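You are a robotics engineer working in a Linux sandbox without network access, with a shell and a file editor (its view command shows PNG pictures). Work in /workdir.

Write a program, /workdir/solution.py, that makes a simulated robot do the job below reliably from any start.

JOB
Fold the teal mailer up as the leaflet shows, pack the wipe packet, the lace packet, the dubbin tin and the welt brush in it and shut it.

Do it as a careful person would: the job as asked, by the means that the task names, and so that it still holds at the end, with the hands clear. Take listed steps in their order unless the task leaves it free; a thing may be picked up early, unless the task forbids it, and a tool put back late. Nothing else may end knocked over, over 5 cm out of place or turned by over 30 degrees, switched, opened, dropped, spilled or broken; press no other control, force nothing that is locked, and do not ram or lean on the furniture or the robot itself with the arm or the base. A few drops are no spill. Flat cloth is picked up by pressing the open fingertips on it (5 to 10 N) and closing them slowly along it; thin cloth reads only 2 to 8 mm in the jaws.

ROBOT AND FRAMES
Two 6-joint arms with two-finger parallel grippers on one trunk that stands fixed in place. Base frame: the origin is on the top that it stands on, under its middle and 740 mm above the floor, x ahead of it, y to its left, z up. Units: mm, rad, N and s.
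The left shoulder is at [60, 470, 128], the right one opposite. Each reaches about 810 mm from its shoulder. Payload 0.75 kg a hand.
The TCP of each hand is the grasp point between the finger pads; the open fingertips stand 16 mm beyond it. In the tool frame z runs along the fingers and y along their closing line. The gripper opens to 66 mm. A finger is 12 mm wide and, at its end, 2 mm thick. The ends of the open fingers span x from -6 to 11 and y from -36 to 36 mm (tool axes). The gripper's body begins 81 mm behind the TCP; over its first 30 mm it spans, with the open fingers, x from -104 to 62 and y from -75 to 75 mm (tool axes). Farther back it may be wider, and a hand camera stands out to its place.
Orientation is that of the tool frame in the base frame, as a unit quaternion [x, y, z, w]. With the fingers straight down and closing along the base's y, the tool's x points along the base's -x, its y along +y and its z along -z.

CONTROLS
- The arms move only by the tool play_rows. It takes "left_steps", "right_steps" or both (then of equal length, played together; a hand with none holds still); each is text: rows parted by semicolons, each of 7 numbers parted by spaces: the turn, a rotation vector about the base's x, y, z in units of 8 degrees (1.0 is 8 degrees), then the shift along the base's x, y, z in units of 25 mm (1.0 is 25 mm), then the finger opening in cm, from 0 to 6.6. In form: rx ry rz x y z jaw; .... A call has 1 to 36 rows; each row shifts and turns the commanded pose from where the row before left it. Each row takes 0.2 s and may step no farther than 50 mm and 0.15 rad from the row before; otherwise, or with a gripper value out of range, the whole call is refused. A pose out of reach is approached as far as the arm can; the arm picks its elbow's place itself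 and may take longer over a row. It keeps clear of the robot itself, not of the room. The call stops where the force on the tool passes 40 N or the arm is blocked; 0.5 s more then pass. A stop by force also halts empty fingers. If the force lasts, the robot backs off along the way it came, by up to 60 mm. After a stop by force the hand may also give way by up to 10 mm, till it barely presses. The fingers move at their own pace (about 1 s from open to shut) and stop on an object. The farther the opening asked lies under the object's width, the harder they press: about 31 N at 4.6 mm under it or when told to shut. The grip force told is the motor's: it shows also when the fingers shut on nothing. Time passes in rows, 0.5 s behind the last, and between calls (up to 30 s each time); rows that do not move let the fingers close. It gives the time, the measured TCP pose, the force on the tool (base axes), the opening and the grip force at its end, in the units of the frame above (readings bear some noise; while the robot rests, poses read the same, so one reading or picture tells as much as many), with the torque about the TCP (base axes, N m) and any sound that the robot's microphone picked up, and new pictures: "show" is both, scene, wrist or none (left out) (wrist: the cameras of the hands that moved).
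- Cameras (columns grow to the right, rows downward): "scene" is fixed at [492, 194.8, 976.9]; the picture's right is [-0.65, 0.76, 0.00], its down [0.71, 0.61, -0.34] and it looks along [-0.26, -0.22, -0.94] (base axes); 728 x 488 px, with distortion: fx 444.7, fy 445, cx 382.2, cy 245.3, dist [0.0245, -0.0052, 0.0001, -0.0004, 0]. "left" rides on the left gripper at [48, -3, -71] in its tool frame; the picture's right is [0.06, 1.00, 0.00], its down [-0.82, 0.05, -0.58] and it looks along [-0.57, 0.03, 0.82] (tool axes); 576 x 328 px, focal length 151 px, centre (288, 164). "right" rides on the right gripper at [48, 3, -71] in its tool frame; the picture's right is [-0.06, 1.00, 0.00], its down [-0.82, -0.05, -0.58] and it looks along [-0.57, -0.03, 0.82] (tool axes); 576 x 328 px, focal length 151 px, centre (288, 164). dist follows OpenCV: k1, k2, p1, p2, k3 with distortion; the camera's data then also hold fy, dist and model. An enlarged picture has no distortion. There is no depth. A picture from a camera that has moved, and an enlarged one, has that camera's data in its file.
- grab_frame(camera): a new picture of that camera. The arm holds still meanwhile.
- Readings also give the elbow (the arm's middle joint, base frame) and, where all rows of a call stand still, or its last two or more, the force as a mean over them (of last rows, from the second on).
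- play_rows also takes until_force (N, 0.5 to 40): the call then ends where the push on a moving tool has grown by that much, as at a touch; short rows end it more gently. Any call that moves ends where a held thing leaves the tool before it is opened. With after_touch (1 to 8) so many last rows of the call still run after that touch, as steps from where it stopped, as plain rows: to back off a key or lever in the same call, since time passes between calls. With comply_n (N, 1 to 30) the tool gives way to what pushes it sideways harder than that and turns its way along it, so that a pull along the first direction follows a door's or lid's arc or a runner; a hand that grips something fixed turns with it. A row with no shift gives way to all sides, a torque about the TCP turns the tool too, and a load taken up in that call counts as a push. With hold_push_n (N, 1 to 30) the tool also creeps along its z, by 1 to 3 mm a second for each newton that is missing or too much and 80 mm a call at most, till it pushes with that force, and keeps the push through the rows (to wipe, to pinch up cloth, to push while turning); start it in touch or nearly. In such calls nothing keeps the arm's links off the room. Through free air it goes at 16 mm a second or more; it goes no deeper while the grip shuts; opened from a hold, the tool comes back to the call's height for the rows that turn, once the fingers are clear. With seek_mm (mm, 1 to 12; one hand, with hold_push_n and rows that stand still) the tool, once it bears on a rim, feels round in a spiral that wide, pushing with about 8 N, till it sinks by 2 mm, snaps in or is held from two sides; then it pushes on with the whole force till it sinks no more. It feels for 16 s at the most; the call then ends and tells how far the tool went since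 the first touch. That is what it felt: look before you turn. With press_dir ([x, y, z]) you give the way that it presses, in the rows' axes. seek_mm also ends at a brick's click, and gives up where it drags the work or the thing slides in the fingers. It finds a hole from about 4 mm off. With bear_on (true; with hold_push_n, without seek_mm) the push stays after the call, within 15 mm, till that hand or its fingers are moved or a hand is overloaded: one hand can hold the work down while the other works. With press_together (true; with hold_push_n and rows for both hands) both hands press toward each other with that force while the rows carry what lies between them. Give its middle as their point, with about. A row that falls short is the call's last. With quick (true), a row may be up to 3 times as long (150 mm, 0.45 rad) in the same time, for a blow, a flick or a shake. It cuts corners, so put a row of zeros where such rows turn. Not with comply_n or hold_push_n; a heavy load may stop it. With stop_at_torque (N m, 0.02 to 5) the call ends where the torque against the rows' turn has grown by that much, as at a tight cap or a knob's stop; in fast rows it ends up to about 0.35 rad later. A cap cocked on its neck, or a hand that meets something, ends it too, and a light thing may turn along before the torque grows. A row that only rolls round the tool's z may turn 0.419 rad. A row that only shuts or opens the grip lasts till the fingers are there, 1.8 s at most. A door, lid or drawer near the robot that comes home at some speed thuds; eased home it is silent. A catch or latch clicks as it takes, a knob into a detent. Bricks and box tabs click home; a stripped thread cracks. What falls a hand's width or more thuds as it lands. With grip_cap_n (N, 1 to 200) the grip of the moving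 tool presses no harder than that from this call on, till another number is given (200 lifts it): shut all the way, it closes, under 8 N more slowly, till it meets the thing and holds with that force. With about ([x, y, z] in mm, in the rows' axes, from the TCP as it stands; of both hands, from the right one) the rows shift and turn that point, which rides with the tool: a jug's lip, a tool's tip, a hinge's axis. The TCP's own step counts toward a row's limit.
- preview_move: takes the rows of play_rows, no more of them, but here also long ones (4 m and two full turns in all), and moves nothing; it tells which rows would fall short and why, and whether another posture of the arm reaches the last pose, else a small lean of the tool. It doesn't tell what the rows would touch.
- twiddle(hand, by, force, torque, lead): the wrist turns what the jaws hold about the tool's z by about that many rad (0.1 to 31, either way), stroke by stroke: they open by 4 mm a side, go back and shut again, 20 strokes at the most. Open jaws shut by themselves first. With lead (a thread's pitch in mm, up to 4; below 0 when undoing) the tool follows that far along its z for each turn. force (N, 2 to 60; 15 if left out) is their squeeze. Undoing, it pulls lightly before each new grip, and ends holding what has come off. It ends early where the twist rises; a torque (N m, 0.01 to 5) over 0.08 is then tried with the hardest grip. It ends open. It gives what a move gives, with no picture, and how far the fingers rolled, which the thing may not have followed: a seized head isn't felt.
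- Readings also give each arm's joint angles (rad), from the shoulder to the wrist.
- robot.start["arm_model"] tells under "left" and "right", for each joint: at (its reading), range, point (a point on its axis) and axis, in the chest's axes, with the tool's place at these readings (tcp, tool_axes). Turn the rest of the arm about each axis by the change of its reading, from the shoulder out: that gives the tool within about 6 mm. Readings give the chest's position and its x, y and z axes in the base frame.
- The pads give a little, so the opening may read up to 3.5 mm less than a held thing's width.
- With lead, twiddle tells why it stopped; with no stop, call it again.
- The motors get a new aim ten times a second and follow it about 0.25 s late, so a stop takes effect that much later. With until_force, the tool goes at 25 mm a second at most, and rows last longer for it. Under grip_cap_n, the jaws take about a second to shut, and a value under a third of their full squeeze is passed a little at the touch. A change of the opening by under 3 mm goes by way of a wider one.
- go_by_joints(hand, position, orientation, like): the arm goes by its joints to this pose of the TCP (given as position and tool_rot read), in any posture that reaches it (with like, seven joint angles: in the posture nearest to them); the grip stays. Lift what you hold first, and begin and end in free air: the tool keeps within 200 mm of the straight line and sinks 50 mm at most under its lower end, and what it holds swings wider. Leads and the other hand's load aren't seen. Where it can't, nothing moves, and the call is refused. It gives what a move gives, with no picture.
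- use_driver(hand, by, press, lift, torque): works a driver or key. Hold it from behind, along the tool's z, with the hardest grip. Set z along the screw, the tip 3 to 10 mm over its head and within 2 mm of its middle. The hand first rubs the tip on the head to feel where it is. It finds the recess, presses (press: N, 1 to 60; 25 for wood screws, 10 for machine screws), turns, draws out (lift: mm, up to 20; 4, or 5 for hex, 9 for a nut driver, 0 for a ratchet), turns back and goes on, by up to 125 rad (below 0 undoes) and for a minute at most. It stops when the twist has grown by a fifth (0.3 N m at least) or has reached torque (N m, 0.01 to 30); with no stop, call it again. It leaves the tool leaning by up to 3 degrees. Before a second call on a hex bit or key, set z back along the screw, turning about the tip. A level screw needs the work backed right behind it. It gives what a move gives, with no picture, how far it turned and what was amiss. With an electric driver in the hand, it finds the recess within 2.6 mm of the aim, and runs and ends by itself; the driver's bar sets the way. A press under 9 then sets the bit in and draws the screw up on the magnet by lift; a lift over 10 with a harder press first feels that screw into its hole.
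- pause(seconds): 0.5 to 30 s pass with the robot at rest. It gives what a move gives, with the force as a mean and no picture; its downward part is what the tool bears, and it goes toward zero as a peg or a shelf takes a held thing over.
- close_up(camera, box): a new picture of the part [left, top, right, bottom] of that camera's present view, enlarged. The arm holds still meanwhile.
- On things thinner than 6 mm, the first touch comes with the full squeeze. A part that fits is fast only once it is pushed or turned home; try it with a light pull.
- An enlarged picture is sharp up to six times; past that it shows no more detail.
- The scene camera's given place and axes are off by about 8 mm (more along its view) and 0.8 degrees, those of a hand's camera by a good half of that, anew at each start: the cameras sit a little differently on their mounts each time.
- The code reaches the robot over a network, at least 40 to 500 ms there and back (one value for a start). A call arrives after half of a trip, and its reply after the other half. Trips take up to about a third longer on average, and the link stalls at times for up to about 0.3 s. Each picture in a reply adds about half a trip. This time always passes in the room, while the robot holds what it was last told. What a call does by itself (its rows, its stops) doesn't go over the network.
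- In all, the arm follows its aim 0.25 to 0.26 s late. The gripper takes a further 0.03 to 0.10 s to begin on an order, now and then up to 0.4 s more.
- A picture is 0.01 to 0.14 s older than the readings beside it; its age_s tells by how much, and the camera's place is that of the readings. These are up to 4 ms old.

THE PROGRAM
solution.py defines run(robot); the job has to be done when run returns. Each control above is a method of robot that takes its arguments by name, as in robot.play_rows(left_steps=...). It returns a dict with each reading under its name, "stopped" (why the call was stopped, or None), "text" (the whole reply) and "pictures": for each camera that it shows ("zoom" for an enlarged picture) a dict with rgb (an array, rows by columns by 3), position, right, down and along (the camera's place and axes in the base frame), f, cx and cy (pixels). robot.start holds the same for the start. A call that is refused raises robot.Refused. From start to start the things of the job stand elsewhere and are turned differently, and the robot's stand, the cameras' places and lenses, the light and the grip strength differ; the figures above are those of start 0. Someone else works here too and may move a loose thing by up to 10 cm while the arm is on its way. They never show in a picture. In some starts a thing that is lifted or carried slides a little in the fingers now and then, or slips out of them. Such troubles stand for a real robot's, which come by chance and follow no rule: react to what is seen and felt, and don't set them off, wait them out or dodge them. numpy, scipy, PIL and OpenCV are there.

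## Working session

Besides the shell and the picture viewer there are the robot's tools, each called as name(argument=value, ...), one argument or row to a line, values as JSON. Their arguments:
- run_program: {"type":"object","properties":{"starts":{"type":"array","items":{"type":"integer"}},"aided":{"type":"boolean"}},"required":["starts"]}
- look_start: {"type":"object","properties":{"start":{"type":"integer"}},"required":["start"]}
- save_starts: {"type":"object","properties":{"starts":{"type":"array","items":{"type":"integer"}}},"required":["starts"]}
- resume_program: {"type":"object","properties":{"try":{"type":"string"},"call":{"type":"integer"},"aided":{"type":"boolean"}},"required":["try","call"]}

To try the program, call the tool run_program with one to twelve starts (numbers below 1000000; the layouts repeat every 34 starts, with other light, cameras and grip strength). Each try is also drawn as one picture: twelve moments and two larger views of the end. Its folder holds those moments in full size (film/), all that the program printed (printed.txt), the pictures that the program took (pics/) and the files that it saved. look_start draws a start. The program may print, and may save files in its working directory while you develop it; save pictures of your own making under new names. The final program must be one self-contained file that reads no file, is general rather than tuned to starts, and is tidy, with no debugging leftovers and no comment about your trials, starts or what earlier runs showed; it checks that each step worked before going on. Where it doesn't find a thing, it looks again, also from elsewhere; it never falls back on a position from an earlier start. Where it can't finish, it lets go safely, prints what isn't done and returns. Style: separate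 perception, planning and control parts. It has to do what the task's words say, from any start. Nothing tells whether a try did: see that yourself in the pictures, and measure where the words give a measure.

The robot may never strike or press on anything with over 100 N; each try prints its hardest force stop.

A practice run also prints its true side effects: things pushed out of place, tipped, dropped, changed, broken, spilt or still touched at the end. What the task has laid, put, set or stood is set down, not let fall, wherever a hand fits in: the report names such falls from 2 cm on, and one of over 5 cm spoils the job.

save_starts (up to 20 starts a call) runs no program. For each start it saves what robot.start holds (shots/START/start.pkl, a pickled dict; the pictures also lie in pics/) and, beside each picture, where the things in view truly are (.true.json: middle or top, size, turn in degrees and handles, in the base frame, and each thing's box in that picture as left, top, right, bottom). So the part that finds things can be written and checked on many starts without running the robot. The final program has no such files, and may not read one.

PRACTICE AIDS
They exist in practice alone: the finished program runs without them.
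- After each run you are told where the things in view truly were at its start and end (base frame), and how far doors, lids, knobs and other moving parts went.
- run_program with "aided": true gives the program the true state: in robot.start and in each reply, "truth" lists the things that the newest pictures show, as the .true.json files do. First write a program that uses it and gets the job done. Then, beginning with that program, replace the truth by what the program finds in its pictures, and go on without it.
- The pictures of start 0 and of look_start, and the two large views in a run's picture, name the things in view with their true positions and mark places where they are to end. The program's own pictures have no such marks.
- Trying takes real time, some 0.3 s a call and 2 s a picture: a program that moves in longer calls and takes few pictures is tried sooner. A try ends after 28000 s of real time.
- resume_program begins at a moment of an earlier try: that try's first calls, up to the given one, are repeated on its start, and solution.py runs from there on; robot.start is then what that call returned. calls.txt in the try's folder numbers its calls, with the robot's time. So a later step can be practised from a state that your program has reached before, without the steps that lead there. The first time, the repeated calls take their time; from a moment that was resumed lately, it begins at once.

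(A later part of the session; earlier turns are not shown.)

run_program(
  starts=[6129,6130,6131,6132,6133,6135,6137,6138,6139,6140,6141,6142],
  aided=false,
)

```text
start 6129: the program ran to its end; ended at 990 s after 616 calls; force stops 0; side effects: none; picture: runs/088_start6129/film.png
truly, at the start (base frame, mm): teal mailer middle [285.0, 4.0, 2.0], turned 115.0 degrees; wipe packet middle [121.0, 281.0, 9.0], turned 31.0 degrees; teal mailer inside top [281.0, 2.0, 3.0], turned 115.0 degrees; lace packet middle [339.0, 236.0, 9.0], turned -153.0 degrees; dubbin tin middle [327.0, -329.0, 9.0], turned 90.0 degrees; teal mailer right front ear middle [313.0, 151.0, 2.0], turned to -0.0 degrees (shut 90.0, open 0.0); teal mailer front wall middle [365.0, 42.0, 2.0], turned to 0.0 degrees (shut 90.0, open 0.0); teal mailer right outer wall middle [230.0, 120.0, 2.0], turned to -0.0 degrees (shut 90.0, open 0.0); teal mailer right wall top middle [215.0, 151.0, 2.0], turned to 0.0 degrees (shut 90.0, open 0.0); teal mailer left wall top middle [354.0, -144.0, 2.0], turned to 0.0 degrees (shut 90.0, open 0.0); teal mailer left inner wall middle [368.0, -174.0, 2.0], turned to 0.0 degrees (shut 90.0, open 0.0); teal mailer left outer wall middle [339.0, -113.0, 2.0], turned to -0.0 degrees (shut 90.0, open 0.0); teal mailer right inner wall middle [201.0, 181.0, 2.0], turned to 0.0 degrees (shut 90.0, open 0.0); teal mailer left back ear middle [256.0, -143.0, 2.0], turned to 0.0 degrees (shut 90.0, open 0.0); teal mailer right back ear middle [153.0, 76.0, 2.0], turned to 0.0 degrees (shut 90.0, open 0.0); teal mailer back wall middle [203.0, -34.0, 2.0], turned to -0.0 degrees (shut 90.0, open 0.0)
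truly, at the end (base frame, mm): teal mailer middle [171.0, 5.0, 2.0], turned 85.0 degrees; wipe packet middle [162.0, -24.0, 12.0], turned 175.0 degrees; teal mailer inside top [167.0, 6.0, 3.0], turned 85.0 degrees; lace packet middle [171.0, 36.0, 12.0], turned 175.0 degrees; teal mailer right wall top middle [180.0, 100.0, 63.0], turned to 88.7 degrees (shut 90.0, open 0.0); teal mailer left wall top middle [162.0, -90.0, 63.0], turned to 88.4 degrees (shut 90.0, open 0.0); teal mailer right outer wall middle [180.0, 103.0, 32.0], turned to 89.5 degrees (shut 90.0, open 0.0); teal mailer right lid wing middle [173.0, 93.0, 40.0], turned to 88.9 degrees (shut 90.0, open 0.0); teal mailer left front ear middle [197.0, -93.0, 33.0], turned to 89.5 degrees (shut 90.0, open 0.0); teal mailer right back ear middle [144.0, 103.0, 33.0], turned to 89.5 degrees (shut 90.0, open 0.0); teal mailer right inner wall middle [180.0, 96.0, 33.0], turned to 90.6 degrees (shut 90.0, open 0.0); teal mailer right front ear middle [215.0, 96.0, 33.0], turned to 89.5 degrees (shut 90.0, open 0.0); teal mailer left outer wall middle [161.0, -93.0, 32.0], turned to 89.5 degrees (shut 90.0, open 0.0); teal mailer left lid wing middle [156.0, -81.0, 40.0], turned to 88.9 degrees (shut 90.0, open 0.0); teal mailer left inner wall middle [162.0, -86.0, 33.0], turned to 90.9 degrees (shut 90.0, open 0.0); teal mailer left back ear middle [126.0, -86.0, 33.0], turned to 89.5 degrees (shut 90.0, open 0.0)
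truly, parts that move: teal mailer right front ear turns from 90 (shut) to 0 (open) degrees: -0 at the start, -77.9 to 131.4 on the way, 89.5 at the end; teal mailer front wall turns from 90 (shut) to 0 (open) degrees: 0 at the start, 0 to 161.2 on the way, 85.5 at the end; teal mailer right outer wall turns from 90 (shut) to 0 (open) degrees: -0 at the start, -0 to 90.2 on the way, 89.5 at the end; teal mailer right wall top turns from 90 (shut) to 0 (open) degrees: 0 at the start, 0 to 97.3 on the way, 88.7 at the end; teal mailer left wall top turns from 90 (shut) to 0 (open) degrees: 0 at the start, 0 to 88.8 on the way, 88.4 at the end; teal mailer left inner wall turns from 90 (shut) to 0 (open) degrees: 0 at the start, 0 to 111.2 on the way, 90.9 at the end; teal mailer left outer wall turns from 90 (shut) to 0 (open) degrees: -0 at the start, -0 to 90.1 on the way, 89.5 at the end; teal mailer right inner wall turns from 90 (shut) to 0 (open) degrees: 0 at the start, 0 to 110 on the way, 90.6 at the end
The mailer is folded, packed and shut.

start 6130: the program ran to its end; ended at 905 s after 607 calls; force stops 0; side effects: none; picture: runs/088_start6130/film.png
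truly, at the start (base frame, mm): teal mailer middle [252.0, 74.0, 2.0], turned 118.0 degrees; wipe packet middle [199.0, 359.0, 9.0], turned -167.0 degrees; teal mailer inside top [249.0, 72.0, 3.0], turned 118.0 degrees; lace packet middle [312.0, 311.0, 9.0], turned 114.0 degrees; dubbin tin middle [325.0, -313.0, 9.0], turned -153.0 degrees; welt brush middle [163.0, -341.0, 10.0], turned 177.0 degrees; teal mailer left wall top middle [329.0, -70.0, 2.0], turned to 0.0 degrees (shut 90.0, open 0.0); teal mailer left inner wall middle [345.0, -99.0, 2.0], turned to 0.0 degrees (shut 90.0, open 0.0); teal mailer left outer wall middle [313.0, -40.0, 2.0], turned to -0.0 degrees (shut 90.0, open 0.0); teal mailer left front ear middle [387.0, 9.0, 2.0], turned to -0.0 degrees (shut 90.0, open 0.0); teal mailer left back ear middle [232.0, -75.0, 2.0], turned to 0.0 degrees (shut 90.0, open 0.0); teal mailer right front ear middle [272.0, 222.0, 2.0], turned to -0.0 degrees (shut 90.0, open 0.0); teal mailer front wall middle [331.0, 116.0, 2.0], turned to 0.0 degrees (shut 90.0, open 0.0); teal mailer right outer wall middle [191.0, 187.0, 2.0], turned to -0.0 degrees (shut 90.0, open 0.0); teal mailer left lid wing middle [147.0, -107.0, 2.0], turned to 0.0 degrees (shut 90.0, open 0.0); teal mailer right wall top middle [175.0, 217.0, 2.0], turned to 0.0 degrees (shut 90.0, open 0.0)
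truly, at the end (base frame, mm): teal mailer middle [172.0, 2.0, 2.0], turned 83.0 degrees; wipe packet middle [163.0, -26.0, 12.0], turned 173.0 degrees; lace packet middle [172.0, 32.0, 12.0], turned 173.0 degrees; dubbin tin middle [162.0, -27.0, 29.0], turned -154.0 degrees; teal mailer right wall top middle [184.0, 97.0, 63.0], turned to 88.7 degrees (shut 90.0, open 0.0); teal mailer left wall top middle [159.0, -92.0, 63.0], turned to 88.6 degrees (shut 90.0, open 0.0); teal mailer right outer wall middle [184.0, 100.0, 32.0], turned to 89.5 degrees (shut 90.0, open 0.0); teal mailer left front ear middle [195.0, -97.0, 33.0], turned to 89.5 degrees (shut 90.0, open 0.0); teal mailer right lid wing middle [177.0, 90.0, 41.0], turned to 88.9 degrees (shut 90.0, open 0.0); teal mailer right back ear middle [149.0, 101.0, 33.0], turned to 89.5 degrees (shut 90.0, open 0.0); teal mailer right inner wall middle [184.0, 93.0, 33.0], turned to 90.6 degrees (shut 90.0, open 0.0); teal mailer right front ear middle [219.0, 92.0, 33.0], turned to 89.5 degrees (shut 90.0, open 0.0); teal mailer left outer wall middle [159.0, -95.0, 32.0], turned to 89.5 degrees (shut 90.0, open 0.0); teal mailer left lid wing middle [154.0, -83.0, 41.0], turned to 88.9 degrees (shut 90.0, open 0.0); teal mailer left inner wall middle [160.0, -88.0, 33.0], turned to 90.7 degrees (shut 90.0, open 0.0); teal mailer left back ear middle [124.0, -87.0, 33.0], turned to 89.5 degrees (shut 90.0, open 0.0)
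truly, parts that move: teal mailer left wall top turns from 90 (shut) to 0 (open) degrees: 0 at the start, 0 to 88.9 on the way, 88.6 at the end; teal mailer left inner wall turns from 90 (shut) to 0 (open) degrees: 0 at the start, 0 to 110.6 on the way, 90.7 at the end; teal mailer left outer wall turns from 90 (shut) to 0 (open) degrees: -0 at the start, -0 to 90 on the way, 89.5 at the end; teal mailer left front ear turns from 90 (shut) to 0 (open) degrees: -0 at the start, -77.1 to 131.1 on the way, 89.5 at the end; teal mailer left back ear turns from 90 (shut) to 0 (open) degrees: 0 at the start, 0 to 92.8 on the way, 89.5 at the end; teal mailer right front ear turns from 90 (shut) to 0 (open) degrees: -0 at the start, -77.1 to 129.7 on the way, 89.5 at the end; teal mailer front wall turns from 90 (shut) to 0 (open) degrees: 0 at the start, 0 to 161 on the way, 84.7 at the end; teal mailer right outer wall turns from 90 (shut) to 0 (open) degrees: -0 at the start, -0.1 to 90.3 on the way, 89.5 at the end
pack the dubbin tin: stopped in row 2 (right hand): the held thing left the tool; the commanded pose is now the measured one
The mailer is folded, packed and shut.

start 6131: the program ran to its end; ended at 915 s after 639 calls; force stops 0; side effects: none; picture: runs/088_start6131/film.png
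truly, at the start (base frame, mm): teal mailer middle [226.0, -10.0, 2.0], turned 98.0 degrees; wipe packet middle [164.0, 296.0, 9.0], turned 151.0 degrees; teal mailer inside top [222.0, -10.0, 3.0], turned 98.0 degrees; lace packet middle [350.0, 288.0, 9.0], turned 75.0 degrees; dubbin tin middle [258.0, -305.0, 9.0], turned -168.0 degrees; welt brush middle [63.0, -318.0, 10.0], turned 14.0 degrees; teal mailer right front ear middle [297.0, 122.0, 2.0], turned to -0.0 degrees (shut 90.0, open 0.0); teal mailer left front ear middle [330.0, -118.0, 2.0], turned to -0.0 degrees (shut 90.0, open 0.0); teal mailer left outer wall middle [244.0, -137.0, 2.0], turned to -0.0 degrees (shut 90.0, open 0.0); teal mailer front wall middle [314.0, 3.0, 2.0], turned to 0.0 degrees (shut 90.0, open 0.0); teal mailer left wall top middle [248.0, -171.0, 2.0], turned to 0.0 degrees (shut 90.0, open 0.0); teal mailer right outer wall middle [208.0, 118.0, 2.0], turned to -0.0 degrees (shut 90.0, open 0.0); teal mailer left inner wall middle [253.0, -204.0, 2.0], turned to 0.0 degrees (shut 90.0, open 0.0); teal mailer right wall top middle [204.0, 152.0, 2.0], turned to 0.0 degrees (shut 90.0, open 0.0); teal mailer right inner wall middle [199.0, 185.0, 2.0], turned to 0.0 degrees (shut 90.0, open 0.0); teal mailer left back ear middle [155.0, -142.0, 2.0], turned to 0.0 degrees (shut 90.0, open 0.0)
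truly, at the end (base frame, mm): teal mailer middle [179.0, -1.0, 2.0], turned 86.0 degrees; wipe packet middle [173.0, -32.0, 12.0], turned 177.0 degrees; teal mailer inside top [175.0, -1.0, 3.0], turned 86.0 degrees; lace packet middle [175.0, 29.0, 12.0], turned -3.0 degrees; dubbin tin middle [172.0, -33.0, 29.0], turned 174.0 degrees; teal mailer left wall top middle [174.0, -96.0, 63.0], turned to 88.3 degrees (shut 90.0, open 0.0); teal mailer right wall top middle [185.0, 94.0, 63.0], turned to 88.5 degrees (shut 90.0, open 0.0); teal mailer left front ear middle [209.0, -98.0, 33.0], turned to 89.5 degrees (shut 90.0, open 0.0); teal mailer left outer wall middle [173.0, -99.0, 32.0], turned to 89.5 degrees (shut 90.0, open 0.0); teal mailer right outer wall middle [186.0, 97.0, 32.0], turned to 89.5 degrees (shut 90.0, open 0.0); teal mailer left lid wing middle [168.0, -88.0, 40.0], turned to 88.9 degrees (shut 90.0, open 0.0); teal mailer right lid wing middle [178.0, 87.0, 40.0], turned to 88.9 degrees (shut 90.0, open 0.0); teal mailer left inner wall middle [174.0, -92.0, 33.0], turned to 91.1 degrees (shut 90.0, open 0.0); teal mailer right front ear middle [221.0, 92.0, 33.0], turned to 89.5 degrees (shut 90.0, open 0.0); teal mailer right inner wall middle [185.0, 90.0, 33.0], turned to 90.8 degrees (shut 90.0, open 0.0); teal mailer right back ear middle [150.0, 96.0, 33.0], turned to 89.5 degrees (shut 90.0, open 0.0)
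truly, parts that move: teal mailer right front ear turns from 90 (shut) to 0 (open) degrees: -0 at the start, -77.6 to 141.6 on the way, 89.5 at the end; teal mailer left front ear turns from 90 (shut) to 0 (open) degrees: -0 at the start, -77.6 to 132.1 on the way, 89.5 at the end; teal mailer left outer wall turns from 90 (shut) to 0 (open) degrees: -0 at the start, -0 to 90.2 on the way, 89.5 at the end; teal mailer front wall turns from 90 (shut) to 0 (open) degrees: 0 at the start, 0 to 161.2 on the way, 85.2 at the end; teal mailer left wall top turns from 90 (shut) to 0 (open) degrees: 0 at the start, 0 to 88.5 on the way, 88.3 at the end; teal mailer right outer wall turns from 90 (shut) to 0 (open) degrees: -0 at the start, -0 to 90 on the way, 89.5 at the end; teal mailer left inner wall turns from 90 (shut) to 0 (open) degrees: 0 at the start, 0 to 111.1 on the way, 91.1 at the end; teal mailer right wall top turns from 90 (shut) to 0 (open) degrees: 0 at the start, 0 to 96.3 on the way, 88.5 at the end
The mailer is folded, packed and shut.

start 6132: the program ran to its end; ended at 1088 s after 610 calls; force stops 0; side effects: none; picture: runs/088_start6132/film.png
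truly, at the start (base frame, mm): teal mailer middle [253.0, -50.0, 2.0], turned 64.0 degrees; wipe packet middle [199.0, 360.0, 9.0], turned -97.0 degrees; teal mailer inside top [250.0, -48.0, 3.0], turned 64.0 degrees; lace packet middle [78.0, 279.0, 9.0], turned 0.0 degrees; dubbin tin middle [356.0, -284.0, 9.0], turned -79.0 degrees; welt brush middle [214.0, -352.0, 10.0], turned -110.0 degrees; teal mailer right wall top middle [325.0, 96.0, 2.0], turned to 0.0 degrees (shut 90.0, open 0.0); teal mailer right inner wall middle [339.0, 126.0, 2.0], turned to 0.0 degrees (shut 90.0, open 0.0); teal mailer right outer wall middle [310.0, 66.0, 2.0], turned to -0.0 degrees (shut 90.0, open 0.0); teal mailer right front ear middle [386.0, 20.0, 2.0], turned to -0.0 degrees (shut 90.0, open 0.0); teal mailer right back ear middle [227.0, 98.0, 2.0], turned to 0.0 degrees (shut 90.0, open 0.0); teal mailer left front ear middle [279.0, -197.0, 2.0], turned to -0.0 degrees (shut 90.0, open 0.0); teal mailer front wall middle [333.0, -89.0, 2.0], turned to 0.0 degrees (shut 90.0, open 0.0); teal mailer left outer wall middle [196.0, -166.0, 2.0], turned to -0.0 degrees (shut 90.0, open 0.0); teal mailer left wall top middle [182.0, -196.0, 2.0], turned to 0.0 degrees (shut 90.0, open 0.0); teal mailer right lid wing middle [141.0, 127.0, 2.0], turned to 0.0 degrees (shut 90.0, open 0.0)
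truly, at the end (base frame, mm): teal mailer middle [166.0, -4.0, 2.0], turned 82.0 degrees; wipe packet middle [156.0, -32.0, 12.0], turned -8.0 degrees; teal mailer inside top [162.0, -3.0, 3.0], turned 82.0 degrees; lace packet middle [165.0, 27.0, 12.0], turned -7.0 degrees; dubbin tin middle [153.0, -31.0, 29.0], turned -88.0 degrees; teal mailer left wall top middle [153.0, -98.0, 63.0], turned to 88.9 degrees (shut 90.0, open 0.0); teal mailer right wall top middle [179.0, 91.0, 63.0], turned to 89.5 degrees (shut 90.0, open 0.0); teal mailer left front ear middle [187.0, -103.0, 33.0], turned to 89.5 degrees (shut 90.0, open 0.0); teal mailer left outer wall middle [152.0, -101.0, 32.0], turned to 89.5 degrees (shut 90.0, open 0.0); teal mailer right outer wall middle [179.0, 94.0, 32.0], turned to 89.5 degrees (shut 90.0, open 0.0); teal mailer left lid wing middle [147.0, -89.0, 39.0], turned to 88.9 degrees (shut 90.0, open 0.0); teal mailer left inner wall middle [153.0, -94.0, 33.0], turned to 90.4 degrees (shut 90.0, open 0.0); teal mailer right lid wing middle [171.0, 84.0, 39.0], turned to 88.9 degrees (shut 90.0, open 0.0); teal mailer right back ear middle [143.0, 95.0, 33.0], turned to 89.5 degrees (shut 90.0, open 0.0); teal mailer right inner wall middle [178.0, 87.0, 33.0], turned to 89.9 degrees (shut 90.0, open 0.0); teal mailer right front ear middle [213.0, 86.0, 33.0], turned to 89.5 degrees (shut 90.0, open 0.0)
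truly, parts that move: teal mailer right wall top turns from 90 (shut) to 0 (open) degrees: 0 at the start, 0 to 98 on the way, 89.5 at the end; teal mailer right inner wall turns from 90 (shut) to 0 (open) degrees: 0 at the start, 0 to 99.3 on the way, 89.9 at the end; teal mailer right outer wall turns from 90 (shut) to 0 (open) degrees: -0 at the start, -0 to 90.2 on the way, 89.5 at the end; teal mailer right front ear turns from 90 (shut) to 0 (open) degrees: -0 at the start, -76.7 to 132.4 on the way, 89.5 at the end; teal mailer right back ear turns from 90 (shut) to 0 (open) degrees: 0 at the start, 0 to 89.7 on the way, 89.5 at the end; teal mailer left front ear turns from 90 (shut) to 0 (open) degrees: -0 at the start, -76.7 to 138.7 on the way, 89.5 at the end; teal mailer front wall turns from 90 (shut) to 0 (open) degrees: 0 at the start, 0 to 160.9 on the way, 85.8 at the end; teal mailer left outer wall turns from 90 (shut) to 0 (open) degrees: -0 at the start, -0 to 90.1 on the way, 89.5 at the end
The mailer is folded, packed and shut.

start 6133: the program ran to its end; ended at 845 s after 622 calls; force stops 0; side effects: none; picture: runs/088_start6133/film.png
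truly, at the start (base frame, mm): teal mailer middle [198.0, -24.0, 2.0], turned 99.0 degrees; wipe packet middle [105.0, 270.0, 9.0], turned 36.0 degrees; teal mailer inside top [194.0, -25.0, 3.0], turned 99.0 degrees; lace packet middle [299.0, 243.0, 9.0], turned -30.0 degrees; dubbin tin middle [300.0, -336.0, 9.0], turned -15.0 degrees; welt brush middle [132.0, -252.0, 10.0], turned -100.0 degrees; teal mailer right front ear middle [267.0, 109.0, 2.0], turned to -0.0 degrees (shut 90.0, open 0.0); teal mailer left front ear middle [303.0, -131.0, 2.0], turned to -0.0 degrees (shut 90.0, open 0.0); teal mailer left inner wall middle [228.0, -218.0, 2.0], turned to 0.0 degrees (shut 90.0, open 0.0); teal mailer front wall middle [286.0, -11.0, 2.0], turned to 0.0 degrees (shut 90.0, open 0.0); teal mailer left wall top middle [223.0, -185.0, 2.0], turned to 0.0 degrees (shut 90.0, open 0.0); teal mailer right outer wall middle [178.0, 103.0, 2.0], turned to -0.0 degrees (shut 90.0, open 0.0); teal mailer right wall top middle [173.0, 137.0, 2.0], turned to 0.0 degrees (shut 90.0, open 0.0); teal mailer left outer wall middle [217.0, -152.0, 2.0], turned to -0.0 degrees (shut 90.0, open 0.0); teal mailer right inner wall middle [168.0, 170.0, 2.0], turned to 0.0 degrees (shut 90.0, open 0.0); teal mailer right back ear middle [92.0, 82.0, 2.0], turned to 0.0 degrees (shut 90.0, open 0.0)
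truly, at the end (base frame, mm): teal mailer middle [165.0, -3.0, 2.0], turned 82.0 degrees; wipe packet middle [156.0, -33.0, 12.0], turned 172.0 degrees; teal mailer inside top [161.0, -2.0, 3.0], turned 82.0 degrees; lace packet middle [165.0, 28.0, 12.0], turned -9.0 degrees; teal mailer left wall top middle [151.0, -97.0, 63.0], turned to 88.6 degrees (shut 90.0, open 0.0); teal mailer right wall top middle [179.0, 92.0, 63.0], turned to 88.8 degrees (shut 90.0, open 0.0); teal mailer left front ear middle [186.0, -102.0, 33.0], turned to 89.5 degrees (shut 90.0, open 0.0); teal mailer left outer wall middle [150.0, -100.0, 32.0], turned to 89.5 degrees (shut 90.0, open 0.0); teal mailer left lid wing middle [146.0, -88.0, 40.0], turned to 88.9 degrees (shut 90.0, open 0.0); teal mailer right outer wall middle [179.0, 95.0, 32.0], turned to 89.5 degrees (shut 90.0, open 0.0); teal mailer left inner wall middle [151.0, -93.0, 33.0], turned to 90.7 degrees (shut 90.0, open 0.0); teal mailer right front ear middle [214.0, 86.0, 33.0], turned to 89.5 degrees (shut 90.0, open 0.0); teal mailer right inner wall middle [178.0, 88.0, 33.0], turned to 90.5 degrees (shut 90.0, open 0.0); teal mailer right back ear middle [143.0, 97.0, 33.0], turned to 89.5 degrees (shut 90.0, open 0.0); teal mailer left back ear middle [115.0, -92.0, 33.0], turned to 89.5 degrees (shut 90.0, open 0.0); teal mailer lid middle [157.0, -2.0, 63.0], turned to 95.2 degrees (shut 90.0, open 0.0)
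truly, parts that move: teal mailer right front ear turns from 90 (shut) to 0 (open) degrees: -0 at the start, -75.7 to 137.7 on the way, 89.5 at the end; teal mailer left front ear turns from 90 (shut) to 0 (open) degrees: -0 at the start, -75.7 to 139.7 on the way, 89.5 at the end; teal mailer left inner wall turns from 90 (shut) to 0 (open) degrees: 0 at the start, 0 to 110.6 on the way, 90.7 at the end; teal mailer front wall turns from 90 (shut) to 0 (open) degrees: 0 at the start, 0 to 160.7 on the way, 84.3 at the end; teal mailer left wall top turns from 90 (shut) to 0 (open) degrees: 0 at the start, 0 to 88.9 on the way, 88.6 at the end; teal mailer right outer wall turns from 90 (shut) to 0 (open) degrees: -0 at the start, -0 to 90.3 on the way, 89.5 at the end; teal mailer right wall top turns from 90 (shut) to 0 (open) degrees: 0 at the start, 0 to 95.3 on the way, 88.8 at the end; teal mailer left outer wall turns from 90 (shut) to 0 (open) degrees: -0 at the start, -0 to 90 on the way, 89.5 at the end
The mailer is folded, packed and shut.

start 6135: the program ran to its end; ended at 901 s after 594 calls; force stops 0; side effects: none; picture: runs/088_start6135/film.png
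truly, at the start (base frame, mm): teal mailer middle [186.0, 12.0, 2.0], turned 86.0 degrees; wipe packet middle [232.0, 324.0, 9.0], turned -26.0 degrees; teal mailer inside top [182.0, 12.0, 3.0], turned 86.0 degrees; lace packet middle [113.0, 310.0, 9.0], turned 83.0 degrees; dubbin tin middle [231.0, -420.0, 9.0], turned -51.0 degrees; welt brush middle [21.0, -265.0, 10.0], turned -33.0 degrees; teal mailer right front ear middle [282.0, 126.0, 2.0], turned to -0.0 degrees (shut 90.0, open 0.0); teal mailer left front ear middle [265.0, -116.0, 2.0], turned to -0.0 degrees (shut 90.0, open 0.0); teal mailer right inner wall middle [200.0, 207.0, 2.0], turned to 0.0 degrees (shut 90.0, open 0.0); teal mailer right wall top middle [197.0, 174.0, 2.0], turned to 0.0 degrees (shut 90.0, open 0.0); teal mailer right outer wall middle [195.0, 140.0, 2.0], turned to -0.0 degrees (shut 90.0, open 0.0); teal mailer front wall middle [275.0, 5.0, 2.0], turned to 0.0 degrees (shut 90.0, open 0.0); teal mailer left wall top middle [174.0, -151.0, 2.0], turned to 0.0 degrees (shut 90.0, open 0.0); teal mailer left inner wall middle [172.0, -184.0, 2.0], turned to 0.0 degrees (shut 90.0, open 0.0); teal mailer left outer wall middle [176.0, -117.0, 2.0], turned to -0.0 degrees (shut 90.0, open 0.0); teal mailer right back ear middle [107.0, 139.0, 2.0], turned to 0.0 degrees (shut 90.0, open 0.0)
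truly, at the end (base frame, mm): teal mailer middle [171.0, 1.0, 2.0], turned 82.0 degrees; wipe packet middle [160.0, -28.0, 12.0], turned -8.0 degrees; teal mailer inside top [167.0, 1.0, 3.0], turned 82.0 degrees; lace packet middle [170.0, 32.0, 12.0], turned 172.0 degrees; teal mailer right wall top middle [184.0, 95.0, 63.0], turned to 88.9 degrees (shut 90.0, open 0.0); teal mailer left wall top middle [158.0, -93.0, 63.0], turned to 88.6 degrees (shut 90.0, open 0.0); teal mailer left front ear middle [193.0, -98.0, 33.0], turned to 89.5 degrees (shut 90.0, open 0.0); teal mailer right outer wall middle [184.0, 99.0, 32.0], turned to 89.5 degrees (shut 90.0, open 0.0); teal mailer left outer wall middle [157.0, -97.0, 32.0], turned to 89.5 degrees (shut 90.0, open 0.0); teal mailer right back ear middle [148.0, 100.0, 33.0], turned to 89.5 degrees (shut 90.0, open 0.0); teal mailer right front ear middle [219.0, 90.0, 33.0], turned to 89.5 degrees (shut 90.0, open 0.0); teal mailer right inner wall middle [183.0, 91.0, 33.0], turned to 90.4 degrees (shut 90.0, open 0.0); teal mailer left lid wing middle [152.0, -85.0, 40.0], turned to 88.9 degrees (shut 90.0, open 0.0); teal mailer left inner wall middle [158.0, -90.0, 33.0], turned to 90.7 degrees (shut 90.0, open 0.0); teal mailer left back ear middle [122.0, -88.0, 33.0], turned to 89.5 degrees (shut 90.0, open 0.0); teal mailer lid middle [163.0, 2.0, 62.0], turned to 95.8 degrees (shut 90.0, open 0.0)
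truly, parts that move: teal mailer right front ear turns from 90 (shut) to 0 (open) degrees: -0 at the start, -71 to 141.4 on the way, 89.5 at the end; teal mailer left front ear turns from 90 (shut) to 0 (open) degrees: -0 at the start, -71 to 128 on the way, 89.5 at the end; teal mailer right inner wall turns from 90 (shut) to 0 (open) degrees: 0 at the start, 0 to 110.1 on the way, 90.4 at the end; teal mailer right wall top turns from 90 (shut) to 0 (open) degrees: 0 at the start, 0 to 96.7 on the way, 88.9 at the end; teal mailer right outer wall turns from 90 (shut) to 0 (open) degrees: -0 at the start, -0 to 90 on the way, 89.5 at the end; teal mailer front wall turns from 90 (shut) to 0 (open) degrees: 0 at the start, 0 to 159.7 on the way, 84.3 at the end; teal mailer left wall top turns from 90 (shut) to 0 (open) degrees: 0 at the start, 0 to 88.9 on the way, 88.6 at the end; teal mailer left inner wall turns from 90 (shut) to 0 (open) degrees: 0 at the start, 0 to 111.1 on the way, 90.7 at the end
The mailer is folded, packed and shut.

start 6137: the program ran to its end; ended at 840 s after 630 calls; force stops 0; side effects: none; picture: runs/088_start6137/film.png
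truly, at the start (base frame, mm): teal mailer middle [236.0, 59.0, 2.0], turned 102.0 degrees; wipe packet middle [43.0, 274.0, 9.0], turned 119.0 degrees; teal mailer inside top [233.0, 59.0, 3.0], turned 102.0 degrees; lace packet middle [353.0, 397.0, 9.0], turned -63.0 degrees; dubbin tin middle [162.0, -173.0, 9.0], turned -124.0 degrees; welt brush middle [122.0, -273.0, 10.0], turned -153.0 degrees; teal mailer left outer wall middle [264.0, -67.0, 2.0], turned to -0.0 degrees (shut 90.0, open 0.0); teal mailer left front ear middle [348.0, -40.0, 2.0], turned to -0.0 degrees (shut 90.0, open 0.0); teal mailer front wall middle [324.0, 78.0, 2.0], turned to 0.0 degrees (shut 90.0, open 0.0); teal mailer left wall top middle [271.0, -100.0, 2.0], turned to 0.0 degrees (shut 90.0, open 0.0); teal mailer left inner wall middle [278.0, -132.0, 2.0], turned to 0.0 degrees (shut 90.0, open 0.0); teal mailer left back ear middle [176.0, -78.0, 2.0], turned to 0.0 degrees (shut 90.0, open 0.0); teal mailer back wall middle [149.0, 40.0, 2.0], turned to -0.0 degrees (shut 90.0, open 0.0); teal mailer right front ear middle [297.0, 196.0, 2.0], turned to -0.0 degrees (shut 90.0, open 0.0); teal mailer right outer wall middle [209.0, 185.0, 2.0], turned to -0.0 degrees (shut 90.0, open 0.0); teal mailer left lid wing middle [85.0, -85.0, 2.0], turned to 0.0 degrees (shut 90.0, open 0.0)
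truly, at the end (base frame, mm): teal mailer middle [170.0, 0.0, 2.0], turned 83.0 degrees; lace packet middle [168.0, 31.0, 12.0], turned -7.0 degrees; teal mailer right wall top middle [181.0, 95.0, 63.0], turned to 88.5 degrees (shut 90.0, open 0.0); teal mailer left wall top middle [158.0, -95.0, 63.0], turned to 88.3 degrees (shut 90.0, open 0.0); teal mailer left front ear middle [194.0, -99.0, 33.0], turned to 89.5 degrees (shut 90.0, open 0.0); teal mailer right outer wall middle [181.0, 98.0, 32.0], turned to 89.5 degrees (shut 90.0, open 0.0); teal mailer left outer wall middle [158.0, -98.0, 32.0], turned to 89.5 degrees (shut 90.0, open 0.0); teal mailer right lid wing middle [173.0, 88.0, 39.0], turned to 88.9 degrees (shut 90.0, open 0.0); teal mailer right front ear middle [216.0, 90.0, 33.0], turned to 89.5 degrees (shut 90.0, open 0.0); teal mailer right inner wall middle [180.0, 91.0, 33.0], turned to 90.8 degrees (shut 90.0, open 0.0); teal mailer right back ear middle [145.0, 99.0, 33.0], turned to 89.5 degrees (shut 90.0, open 0.0); teal mailer left inner wall middle [159.0, -91.0, 33.0], turned to 91.0 degrees (shut 90.0, open 0.0); teal mailer left lid wing middle [152.0, -86.0, 39.0], turned to 88.9 degrees (shut 90.0, open 0.0); teal mailer left back ear middle [123.0, -90.0, 33.0], turned to 89.5 degrees (shut 90.0, open 0.0); teal mailer lid middle [162.0, 1.0, 62.0], turned to 96.3 degrees (shut 90.0, open 0.0); teal mailer tuck flap middle [222.0, -6.0, 34.0], turned to 82.1 degrees (shut 90.0, open 0.0)
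truly, parts that move: teal mailer left outer wall turns from 90 (shut) to 0 (open) degrees: -0 at the start, -0 to 90.1 on the way, 89.5 at the end; teal mailer left front ear turns from 90 (shut) to 0 (open) degrees: -0 at the start, -78.2 to 128.9 on the way, 89.5 at the end; teal mailer front wall turns from 90 (shut) to 0 (open) degrees: 0 at the start, 0 to 161.4 on the way, 84.6 at the end; teal mailer left wall top turns from 90 (shut) to 0 (open) degrees: 0 at the start, 0 to 88.6 on the way, 88.3 at the end; teal mailer left inner wall turns from 90 (shut) to 0 (open) degrees: 0 at the start, 0 to 110.9 on the way, 91 at the end; teal mailer left back ear turns from 90 (shut) to 0 (open) degrees: 0 at the start, 0 to 92 on the way, 89.5 at the end; teal mailer back wall turns from 90 (shut) to 0 (open) degrees: -0 at the start, -0.3 to 90.1 on the way, 84.2 at the end; teal mailer right front ear turns from 90 (shut) to 0 (open) degrees: -0 at the start, -78.2 to 130.7 on the way, 89.5 at the end
The mailer is folded, packed and shut.

start 6138: the program ran to its end; ended at 916 s after 639 calls; force stops 0; side effects: none; picture: runs/088_start6138/film.png
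truly, at the start (base frame, mm): teal mailer middle [289.0, 8.0, 2.0], turned 99.0 degrees; wipe packet middle [277.0, 293.0, 9.0], turned -133.0 degrees; teal mailer inside top [285.0, 7.0, 3.0], turned 99.0 degrees; lace packet middle [131.0, 318.0, 9.0], turned -166.0 degrees; dubbin tin middle [6.0, -180.0, 9.0], turned 13.0 degrees; welt brush middle [228.0, -330.0, 10.0], turned -113.0 degrees; teal mailer left outer wall middle [308.0, -119.0, 2.0], turned to -0.0 degrees (shut 90.0, open 0.0); teal mailer left wall top middle [314.0, -153.0, 2.0], turned to 0.0 degrees (shut 90.0, open 0.0); teal mailer left front ear middle [394.0, -98.0, 2.0], turned to -0.0 degrees (shut 90.0, open 0.0); teal mailer left inner wall middle [319.0, -186.0, 2.0], turned to 0.0 degrees (shut 90.0, open 0.0); teal mailer left back ear middle [220.0, -125.0, 2.0], turned to 0.0 degrees (shut 90.0, open 0.0); teal mailer right wall top middle [264.0, 169.0, 2.0], turned to 0.0 degrees (shut 90.0, open 0.0); teal mailer right outer wall middle [269.0, 136.0, 2.0], turned to -0.0 degrees (shut 90.0, open 0.0); teal mailer right front ear middle [358.0, 141.0, 2.0], turned to -0.0 degrees (shut 90.0, open 0.0); teal mailer right inner wall middle [259.0, 202.0, 2.0], turned to 0.0 degrees (shut 90.0, open 0.0); teal mailer front wall middle [377.0, 22.0, 2.0], turned to 0.0 degrees (shut 90.0, open 0.0)
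truly, at the end (base frame, mm): teal mailer middle [175.0, 0.0, 2.0], turned 82.0 degrees; wipe packet middle [163.0, -29.0, 12.0], turned 171.0 degrees; teal mailer inside top [171.0, 1.0, 3.0], turned 82.0 degrees; lace packet middle [174.0, 31.0, 12.0], turned 172.0 degrees; teal mailer left wall top middle [161.0, -94.0, 63.0], turned to 88.1 degrees (shut 90.0, open 0.0); teal mailer right wall top middle [189.0, 94.0, 63.0], turned to 88.2 degrees (shut 90.0, open 0.0); teal mailer left front ear middle [197.0, -99.0, 33.0], turned to 89.5 degrees (shut 90.0, open 0.0); teal mailer left outer wall middle [161.0, -97.0, 32.0], turned to 89.5 degrees (shut 90.0, open 0.0); teal mailer right outer wall middle [190.0, 98.0, 32.0], turned to 89.5 degrees (shut 90.0, open 0.0); teal mailer left inner wall middle [162.0, -90.0, 33.0], turned to 91.2 degrees (shut 90.0, open 0.0); teal mailer right lid wing middle [181.0, 88.0, 39.0], turned to 88.9 degrees (shut 90.0, open 0.0); teal mailer right back ear middle [154.0, 99.0, 33.0], turned to 89.5 degrees (shut 90.0, open 0.0); teal mailer left lid wing middle [155.0, -85.0, 39.0], turned to 88.9 degrees (shut 90.0, open 0.0); teal mailer right inner wall middle [189.0, 90.0, 33.0], turned to 91.2 degrees (shut 90.0, open 0.0); teal mailer right front ear middle [225.0, 89.0, 33.0], turned to 89.5 degrees (shut 90.0, open 0.0); teal mailer left back ear middle [126.0, -89.0, 33.0], turned to 89.5 degrees (shut 90.0, open 0.0)
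truly, parts that move: teal mailer left outer wall turns from 90 (shut) to 0 (open) degrees: -0 at the start, -0 to 90.1 on the way, 89.5 at the end; teal mailer left wall top turns from 90 (shut) to 0 (open) degrees: 0 at the start, 0 to 88.5 on the way, 88.1 at the end; teal mailer left front ear turns from 90 (shut) to 0 (open) degrees: -0 at the start, -76.4 to 130.7 on the way, 89.5 at the end; teal mailer left inner wall turns from 90 (shut) to 0 (open) degrees: 0 at the start, 0 to 110.9 on the way, 91.2 at the end; teal mailer left back ear turns from 90 (shut) to 0 (open) degrees: 0 at the start, 0 to 92.6 on the way, 89.5 at the end; teal mailer right wall top turns from 90 (shut) to 0 (open) degrees: 0 at the start, 0 to 92.8 on the way, 88.2 at the end; teal mailer right outer wall turns from 90 (shut) to 0 (open) degrees: -0 at the start, -0 to 90.1 on the way, 89.5 at the end; teal mailer right front ear turns from 90 (shut) to 0 (open) degrees: -0 at the start, -76.4 to 132.4 on the way, 89.5 at the end
The mailer is folded, packed and shut.

start 6139: the program ran to its end; ended at 840 s after 611 calls; force stops 0; side effects: none; picture: runs/088_start6139/film.png
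truly, at the start (base frame, mm): teal mailer middle [234.0, -26.0, 2.0], turned 71.0 degrees; wipe packet middle [199.0, 356.0, 9.0], turned 120.0 degrees; teal mailer inside top [230.0, -25.0, 3.0], turned 71.0 degrees; lace packet middle [184.0, 219.0, 9.0], turned 28.0 degrees; dubbin tin middle [353.0, -344.0, 9.0], turned -88.0 degrees; welt brush middle [105.0, -315.0, 10.0], turned -50.0 degrees; teal mailer left front ear middle [277.0, -170.0, 2.0], turned to -0.0 degrees (shut 90.0, open 0.0); teal mailer right inner wall middle [299.0, 159.0, 2.0], turned to 0.0 degrees (shut 90.0, open 0.0); teal mailer right wall top middle [288.0, 127.0, 2.0], turned to 0.0 degrees (shut 90.0, open 0.0); teal mailer right outer wall middle [276.0, 95.0, 2.0], turned to -0.0 degrees (shut 90.0, open 0.0); teal mailer right front ear middle [357.0, 59.0, 2.0], turned to -0.0 degrees (shut 90.0, open 0.0); teal mailer front wall middle [318.0, -56.0, 2.0], turned to 0.0 degrees (shut 90.0, open 0.0); teal mailer left outer wall middle [191.0, -148.0, 2.0], turned to -0.0 degrees (shut 90.0, open 0.0); teal mailer left wall top middle [180.0, -180.0, 2.0], turned to 0.0 degrees (shut 90.0, open 0.0); teal mailer right back ear middle [191.0, 117.0, 2.0], turned to 0.0 degrees (shut 90.0, open 0.0); teal mailer left inner wall middle [168.0, -211.0, 2.0], turned to 0.0 degrees (shut 90.0, open 0.0)
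truly, at the end (base frame, mm): teal mailer middle [177.0, 0.0, 2.0], turned 85.0 degrees; wipe packet middle [168.0, -31.0, 12.0], turned 175.0 degrees; lace packet middle [173.0, 29.0, 12.0], turned -5.0 degrees; dubbin tin middle [167.0, -32.0, 29.0], turned -94.0 degrees; teal mailer left wall top middle [168.0, -95.0, 63.0], turned to 88.7 degrees (shut 90.0, open 0.0); teal mailer right wall top middle [185.0, 95.0, 63.0], turned to 88.9 degrees (shut 90.0, open 0.0); teal mailer left front ear middle [204.0, -98.0, 33.0], turned to 89.5 degrees (shut 90.0, open 0.0); teal mailer left outer wall middle [168.0, -98.0, 32.0], turned to 89.5 degrees (shut 90.0, open 0.0); teal mailer left lid wing middle [162.0, -86.0, 40.0], turned to 88.9 degrees (shut 90.0, open 0.0); teal mailer right outer wall middle [186.0, 98.0, 32.0], turned to 89.5 degrees (shut 90.0, open 0.0); teal mailer left inner wall middle [168.0, -91.0, 33.0], turned to 90.7 degrees (shut 90.0, open 0.0); teal mailer right lid wing middle [178.0, 88.0, 40.0], turned to 88.9 degrees (shut 90.0, open 0.0); teal mailer right front ear middle [221.0, 92.0, 33.0], turned to 89.5 degrees (shut 90.0, open 0.0); teal mailer right inner wall middle [185.0, 91.0, 33.0], turned to 90.4 degrees (shut 90.0, open 0.0); teal mailer right back ear middle [150.0, 98.0, 33.0], turned to 89.5 degrees (shut 90.0, open 0.0); teal mailer left back ear middle [132.0, -91.0, 33.0], turned to 89.5 degrees (shut 90.0, open 0.0)
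truly, parts that move: teal mailer left front ear turns from 90 (shut) to 0 (open) degrees: -0 at the start, -77.1 to 138.3 on the way, 89.5 at the end; teal mailer right inner wall turns from 90 (shut) to 0 (open) degrees: 0 at the start, 0 to 110.6 on the way, 90.4 at the end; teal mailer right wall top turns from 90 (shut) to 0 (open) degrees: 0 at the start, 0 to 96.2 on the way, 88.9 at the end; teal mailer right outer wall turns from 90 (shut) to 0 (open) degrees: -0 at the start, -0.1 to 90.1 on the way, 89.5 at the end; teal mailer right front ear turns from 90 (shut) to 0 (open) degrees: -0 at the start, -77.1 to 131 on the way, 89.5 at the end; teal mailer front wall turns from 90 (shut) to 0 (open) degrees: 0 at the start, 0 to 161 on the way, 84.2 at the end; teal mailer left outer wall turns from 90 (shut) to 0 (open) degrees: -0 at the start, -0 to 90 on the way, 89.5 at the end; teal mailer left wall top turns from 90 (shut) to 0 (open) degrees: 0 at the start, 0 to 88.9 on the way, 88.7 at the end
The mailer is folded, packed and shut.

start 6140: the program ran to its end; ended at 912 s after 625 calls; force stops 0; side effects: none; picture: runs/088_start6140/film.png
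truly, at the start (base frame, mm): teal mailer middle [189.0, -17.0, 2.0], turned 96.0 degrees; wipe packet middle [223.0, 309.0, 9.0], turned 165.0 degrees; teal mailer inside top [185.0, -17.0, 3.0], turned 96.0 degrees; lace packet middle [367.0, 195.0, 9.0], turned -14.0 degrees; dubbin tin middle [107.0, -268.0, 9.0], turned 3.0 degrees; welt brush middle [321.0, -311.0, 10.0], turned 112.0 degrees; teal mailer left front ear middle [289.0, -129.0, 2.0], turned to -0.0 degrees (shut 90.0, open 0.0); teal mailer right front ear middle [265.0, 112.0, 2.0], turned to -0.0 degrees (shut 90.0, open 0.0); teal mailer front wall middle [278.0, -8.0, 2.0], turned to 0.0 degrees (shut 90.0, open 0.0); teal mailer left wall top middle [205.0, -179.0, 2.0], turned to 0.0 degrees (shut 90.0, open 0.0); teal mailer left outer wall middle [202.0, -145.0, 2.0], turned to -0.0 degrees (shut 90.0, open 0.0); teal mailer left inner wall middle [209.0, -212.0, 2.0], turned to 0.0 degrees (shut 90.0, open 0.0); teal mailer right outer wall middle [177.0, 112.0, 2.0], turned to -0.0 degrees (shut 90.0, open 0.0); teal mailer right wall top middle [174.0, 145.0, 2.0], turned to 0.0 degrees (shut 90.0, open 0.0); teal mailer right inner wall middle [170.0, 178.0, 2.0], turned to 0.0 degrees (shut 90.0, open 0.0); teal mailer left back ear middle [114.0, -146.0, 2.0], turned to 0.0 degrees (shut 90.0, open 0.0)
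truly, at the end (base frame, mm): teal mailer middle [161.0, 0.0, 2.0], turned 81.0 degrees; wipe packet middle [151.0, -30.0, 12.0], turned 171.0 degrees; teal mailer inside top [157.0, 0.0, 3.0], turned 81.0 degrees; lace packet middle [162.0, 31.0, 12.0], turned -9.0 degrees; welt brush middle [160.0, 30.0, 30.0], turned 171.0 degrees; teal mailer right wall top middle [176.0, 94.0, 63.0], turned to 89.0 degrees (shut 90.0, open 0.0); teal mailer left wall top middle [145.0, -94.0, 63.0], turned to 88.8 degrees (shut 90.0, open 0.0); teal mailer left front ear middle [181.0, -100.0, 33.0], turned to 89.5 degrees (shut 90.0, open 0.0); teal mailer right outer wall middle [177.0, 97.0, 32.0], turned to 89.5 degrees (shut 90.0, open 0.0); teal mailer right front ear middle [212.0, 88.0, 33.0], turned to 89.5 degrees (shut 90.0, open 0.0); teal mailer right back ear middle [141.0, 99.0, 33.0], turned to 89.5 degrees (shut 90.0, open 0.0); teal mailer left outer wall middle [145.0, -97.0, 32.0], turned to 89.5 degrees (shut 90.0, open 0.0); teal mailer right inner wall middle [176.0, 90.0, 33.0], turned to 90.4 degrees (shut 90.0, open 0.0); teal mailer left lid wing middle [140.0, -85.0, 41.0], turned to 88.9 degrees (shut 90.0, open 0.0); teal mailer left inner wall middle [146.0, -90.0, 33.0], turned to 90.6 degrees (shut 90.0, open 0.0); teal mailer left back ear middle [110.0, -88.0, 33.0], turned to 89.5 degrees (shut 90.0, open 0.0)
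truly, parts that move: teal mailer left front ear turns from 90 (shut) to 0 (open) degrees: -0 at the start, -73.7 to 139.9 on the way, 89.5 at the end; teal mailer right front ear turns from 90 (shut) to 0 (open) degrees: -0 at the start, -73.7 to 141.4 on the way, 89.5 at the end; teal mailer front wall turns from 90 (shut) to 0 (open) degrees: 0 at the start, 0 to 160.4 on the way, 84.3 at the end; teal mailer left wall top turns from 90 (shut) to 0 (open) degrees: 0 at the start, 0 to 89 on the way, 88.8 at the end; teal mailer left outer wall turns from 90 (shut) to 0 (open) degrees: -0 at the start, -0 to 90 on the way, 89.5 at the end; teal mailer left inner wall turns from 90 (shut) to 0 (open) degrees: 0 at the start, 0 to 110.5 on the way, 90.6 at the end; teal mailer right outer wall turns from 90 (shut) to 0 (open) degrees: -0 at the start, -0 to 90.1 on the way, 89.5 at the end; teal mailer right wall top turns from 90 (shut) to 0 (open) degrees: 0 at the start, 0 to 97.2 on the way, 89 at the end
The mailer is folded, packed and shut.

start 6141: the program ran to its end; ended at 827 s after 613 calls; force stops 0; side effects: none; picture: runs/088_start6141/film.png
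truly, at the start (base frame, mm): teal mailer middle [286.0, -2.0, 2.0], turned 84.0 degrees; wipe packet middle [301.0, 316.0, 9.0], turned -1.0 degrees; teal mailer inside top [282.0, -1.0, 3.0], turned 84.0 degrees; lace packet middle [108.0, 263.0, 9.0], turned 36.0 degrees; dubbin tin middle [262.0, -320.0, 9.0], turned -93.0 degrees; welt brush middle [163.0, -262.0, 10.0], turned 28.0 degrees; teal mailer right inner wall middle [308.0, 193.0, 2.0], turned to 0.0 degrees (shut 90.0, open 0.0); teal mailer right wall top middle [304.0, 160.0, 2.0], turned to 0.0 degrees (shut 90.0, open 0.0); teal mailer right front ear middle [387.0, 109.0, 2.0], turned to -0.0 degrees (shut 90.0, open 0.0); teal mailer right outer wall middle [300.0, 127.0, 2.0], turned to -0.0 degrees (shut 90.0, open 0.0); teal mailer left outer wall middle [272.0, -130.0, 2.0], turned to -0.0 degrees (shut 90.0, open 0.0); teal mailer left wall top middle [268.0, -164.0, 2.0], turned to 0.0 degrees (shut 90.0, open 0.0); teal mailer left front ear middle [360.0, -132.0, 2.0], turned to -0.0 degrees (shut 90.0, open 0.0); teal mailer left inner wall middle [264.0, -197.0, 2.0], turned to 0.0 degrees (shut 90.0, open 0.0); teal mailer right back ear middle [212.0, 128.0, 2.0], turned to 0.0 degrees (shut 90.0, open 0.0); teal mailer left back ear middle [185.0, -112.0, 2.0], turned to 0.0 degrees (shut 90.0, open 0.0)
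truly, at the end (base frame, mm): teal mailer middle [169.0, -4.0, 2.0], turned 87.0 degrees; wipe packet middle [163.0, -36.0, 12.0], turned -2.0 degrees; dubbin tin middle [161.0, -36.0, 29.0], turned -110.0 degrees; welt brush middle [168.0, 23.0, 30.0], turned -2.0 degrees; teal mailer left wall top middle [165.0, -99.0, 63.0], turned to 88.4 degrees (shut 90.0, open 0.0); teal mailer right wall top middle [173.0, 92.0, 63.0], turned to 88.8 degrees (shut 90.0, open 0.0); teal mailer left front ear middle [200.0, -100.0, 33.0], turned to 89.5 degrees (shut 90.0, open 0.0); teal mailer left outer wall middle [165.0, -102.0, 32.0], turned to 89.5 degrees (shut 90.0, open 0.0); teal mailer right outer wall middle [173.0, 95.0, 32.0], turned to 89.5 degrees (shut 90.0, open 0.0); teal mailer right front ear middle [209.0, 90.0, 33.0], turned to 89.5 degrees (shut 90.0, open 0.0); teal mailer left lid wing middle [158.0, -91.0, 39.0], turned to 88.9 degrees (shut 90.0, open 0.0); teal mailer left inner wall middle [165.0, -95.0, 33.0], turned to 90.9 degrees (shut 90.0, open 0.0); teal mailer right lid wing middle [166.0, 84.0, 39.0], turned to 88.9 degrees (shut 90.0, open 0.0); teal mailer right inner wall middle [173.0, 88.0, 33.0], turned to 90.5 degrees (shut 90.0, open 0.0); teal mailer right back ear middle [137.0, 93.0, 33.0], turned to 89.5 degrees (shut 90.0, open 0.0); teal mailer left back ear middle [129.0, -97.0, 33.0], turned to 89.5 degrees (shut 90.0, open 0.0)
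truly, parts that move: teal mailer right inner wall turns from 90 (shut) to 0 (open) degrees: 0 at the start, 0 to 105.7 on the way, 90.5 at the end; teal mailer right wall top turns from 90 (shut) to 0 (open) degrees: 0 at the start, 0 to 97.8 on the way, 88.8 at the end; teal mailer right front ear turns from 90 (shut) to 0 (open) degrees: -0 at the start, -77.1 to 143.7 on the way, 89.5 at the end; teal mailer right outer wall turns from 90 (shut) to 0 (open) degrees: -0 at the start, -0.1 to 90.4 on the way, 89.5 at the end; teal mailer left outer wall turns from 90 (shut) to 0 (open) degrees: -0 at the start, -0.3 to 90.2 on the way, 89.5 at the end; teal mailer left wall top turns from 90 (shut) to 0 (open) degrees: 0 at the start, 0 to 88.7 on the way, 88.4 at the end; teal mailer left front ear turns from 90 (shut) to 0 (open) degrees: -0 at the start, -77.3 to 128.4 on the way, 89.5 at the end; teal mailer left inner wall turns from 90 (shut) to 0 (open) degrees: 0 at the start, 0 to 110.7 on the way, 90.9 at the end
The mailer is folded, packed and shut.

start 6142: the program ran to its end; ended at 977 s after 649 calls; force stops 0; side effects: none; picture: runs/088_start6142/film.png
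truly, at the start (base frame, mm): teal mailer middle [227.0, 24.0, 2.0], turned 89.0 degrees; wipe packet middle [171.0, 365.0, 9.0], turned -3.0 degrees; teal mailer inside top [223.0, 24.0, 3.0], turned 89.0 degrees; lace packet middle [76.0, 231.0, 9.0], turned 176.0 degrees; dubbin tin middle [207.0, -303.0, 9.0], turned 172.0 degrees; welt brush middle [114.0, -223.0, 10.0], turned -89.0 degrees; teal mailer left front ear middle [313.0, -99.0, 2.0], turned to -0.0 degrees (shut 90.0, open 0.0); teal mailer right front ear middle [317.0, 143.0, 2.0], turned to -0.0 degrees (shut 90.0, open 0.0); teal mailer left outer wall middle [224.0, -105.0, 2.0], turned to -0.0 degrees (shut 90.0, open 0.0); teal mailer left wall top middle [224.0, -139.0, 2.0], turned to 0.0 degrees (shut 90.0, open 0.0); teal mailer front wall middle [316.0, 22.0, 2.0], turned to 0.0 degrees (shut 90.0, open 0.0); teal mailer left inner wall middle [223.0, -172.0, 2.0], turned to 0.0 degrees (shut 90.0, open 0.0); teal mailer right outer wall middle [229.0, 153.0, 2.0], turned to -0.0 degrees (shut 90.0, open 0.0); teal mailer right wall top middle [230.0, 186.0, 2.0], turned to 0.0 degrees (shut 90.0, open 0.0); teal mailer right inner wall middle [231.0, 220.0, 2.0], turned to 0.0 degrees (shut 90.0, open 0.0); teal mailer left back ear middle [136.0, -96.0, 2.0], turned to 0.0 degrees (shut 90.0, open 0.0)
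truly, at the end (base frame, mm): teal mailer middle [170.0, 0.0, 2.0], turned 83.0 degrees; wipe packet middle [164.0, -29.0, 12.0], turned -7.0 degrees; teal mailer inside top [166.0, 0.0, 3.0], turned 83.0 degrees; teal mailer right wall top middle [182.0, 94.0, 63.0], turned to 88.7 degrees (shut 90.0, open 0.0); teal mailer left wall top middle [158.0, -95.0, 63.0], turned to 88.1 degrees (shut 90.0, open 0.0); teal mailer left front ear middle [193.0, -99.0, 33.0], turned to 89.5 degrees (shut 90.0, open 0.0); teal mailer right outer wall middle [183.0, 98.0, 32.0], turned to 89.5 degrees (shut 90.0, open 0.0); teal mailer left outer wall middle [158.0, -98.0, 32.0], turned to 89.5 degrees (shut 90.0, open 0.0); teal mailer right lid wing middle [174.0, 88.0, 38.0], turned to 89.0 degrees (shut 90.0, open 0.0); teal mailer right front ear middle [217.0, 90.0, 33.0], turned to 89.5 degrees (shut 90.0, open 0.0); teal mailer right inner wall middle [182.0, 91.0, 33.0], turned to 90.7 degrees (shut 90.0, open 0.0); teal mailer right back ear middle [147.0, 99.0, 33.0], turned to 89.5 degrees (shut 90.0, open 0.0); teal mailer left inner wall middle [159.0, -91.0, 33.0], turned to 91.2 degrees (shut 90.0, open 0.0); teal mailer left lid wing middle [152.0, -86.0, 38.0], turned to 89.0 degrees (shut 90.0, open 0.0); teal mailer left back ear middle [123.0, -90.0, 33.0], turned to 89.5 degrees (shut 90.0, open 0.0); teal mailer lid middle [163.0, 1.0, 61.0], turned to 97.2 degrees (shut 90.0, open 0.0)
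truly, parts that move: teal mailer left front ear turns from 90 (shut) to 0 (open) degrees: -0 at the start, -77.4 to 138.4 on the way, 89.5 at the end; teal mailer right front ear turns from 90 (shut) to 0 (open) degrees: -0 at the start, -77.4 to 130.9 on the way, 89.5 at the end; teal mailer left outer wall turns from 90 (shut) to 0 (open) degrees: -0 at the start, -0.1 to 90 on the way, 89.5 at the end; teal mailer left wall top turns from 90 (shut) to 0 (open) degrees: 0 at the start, 0 to 88.6 on the way, 88.1 at the end; teal mailer front wall turns from 90 (shut) to 0 (open) degrees: 0 at the start, 0 to 161.1 on the way, 85.7 at the end; teal mailer left inner wall turns from 90 (shut) to 0 (open) degrees: 0 at the start, 0 to 111.4 on the way, 91.2 at the end; teal mailer right outer wall turns from 90 (shut) to 0 (open) degrees: -0 at the start, -0 to 90 on the way, 89.5 at the end; teal mailer right wall top turns from 90 (shut) to 0 (open) degrees: 0 at the start, 0 to 97.7 on the way, 88.7 at the end
The mailer is folded, packed and shut.
```

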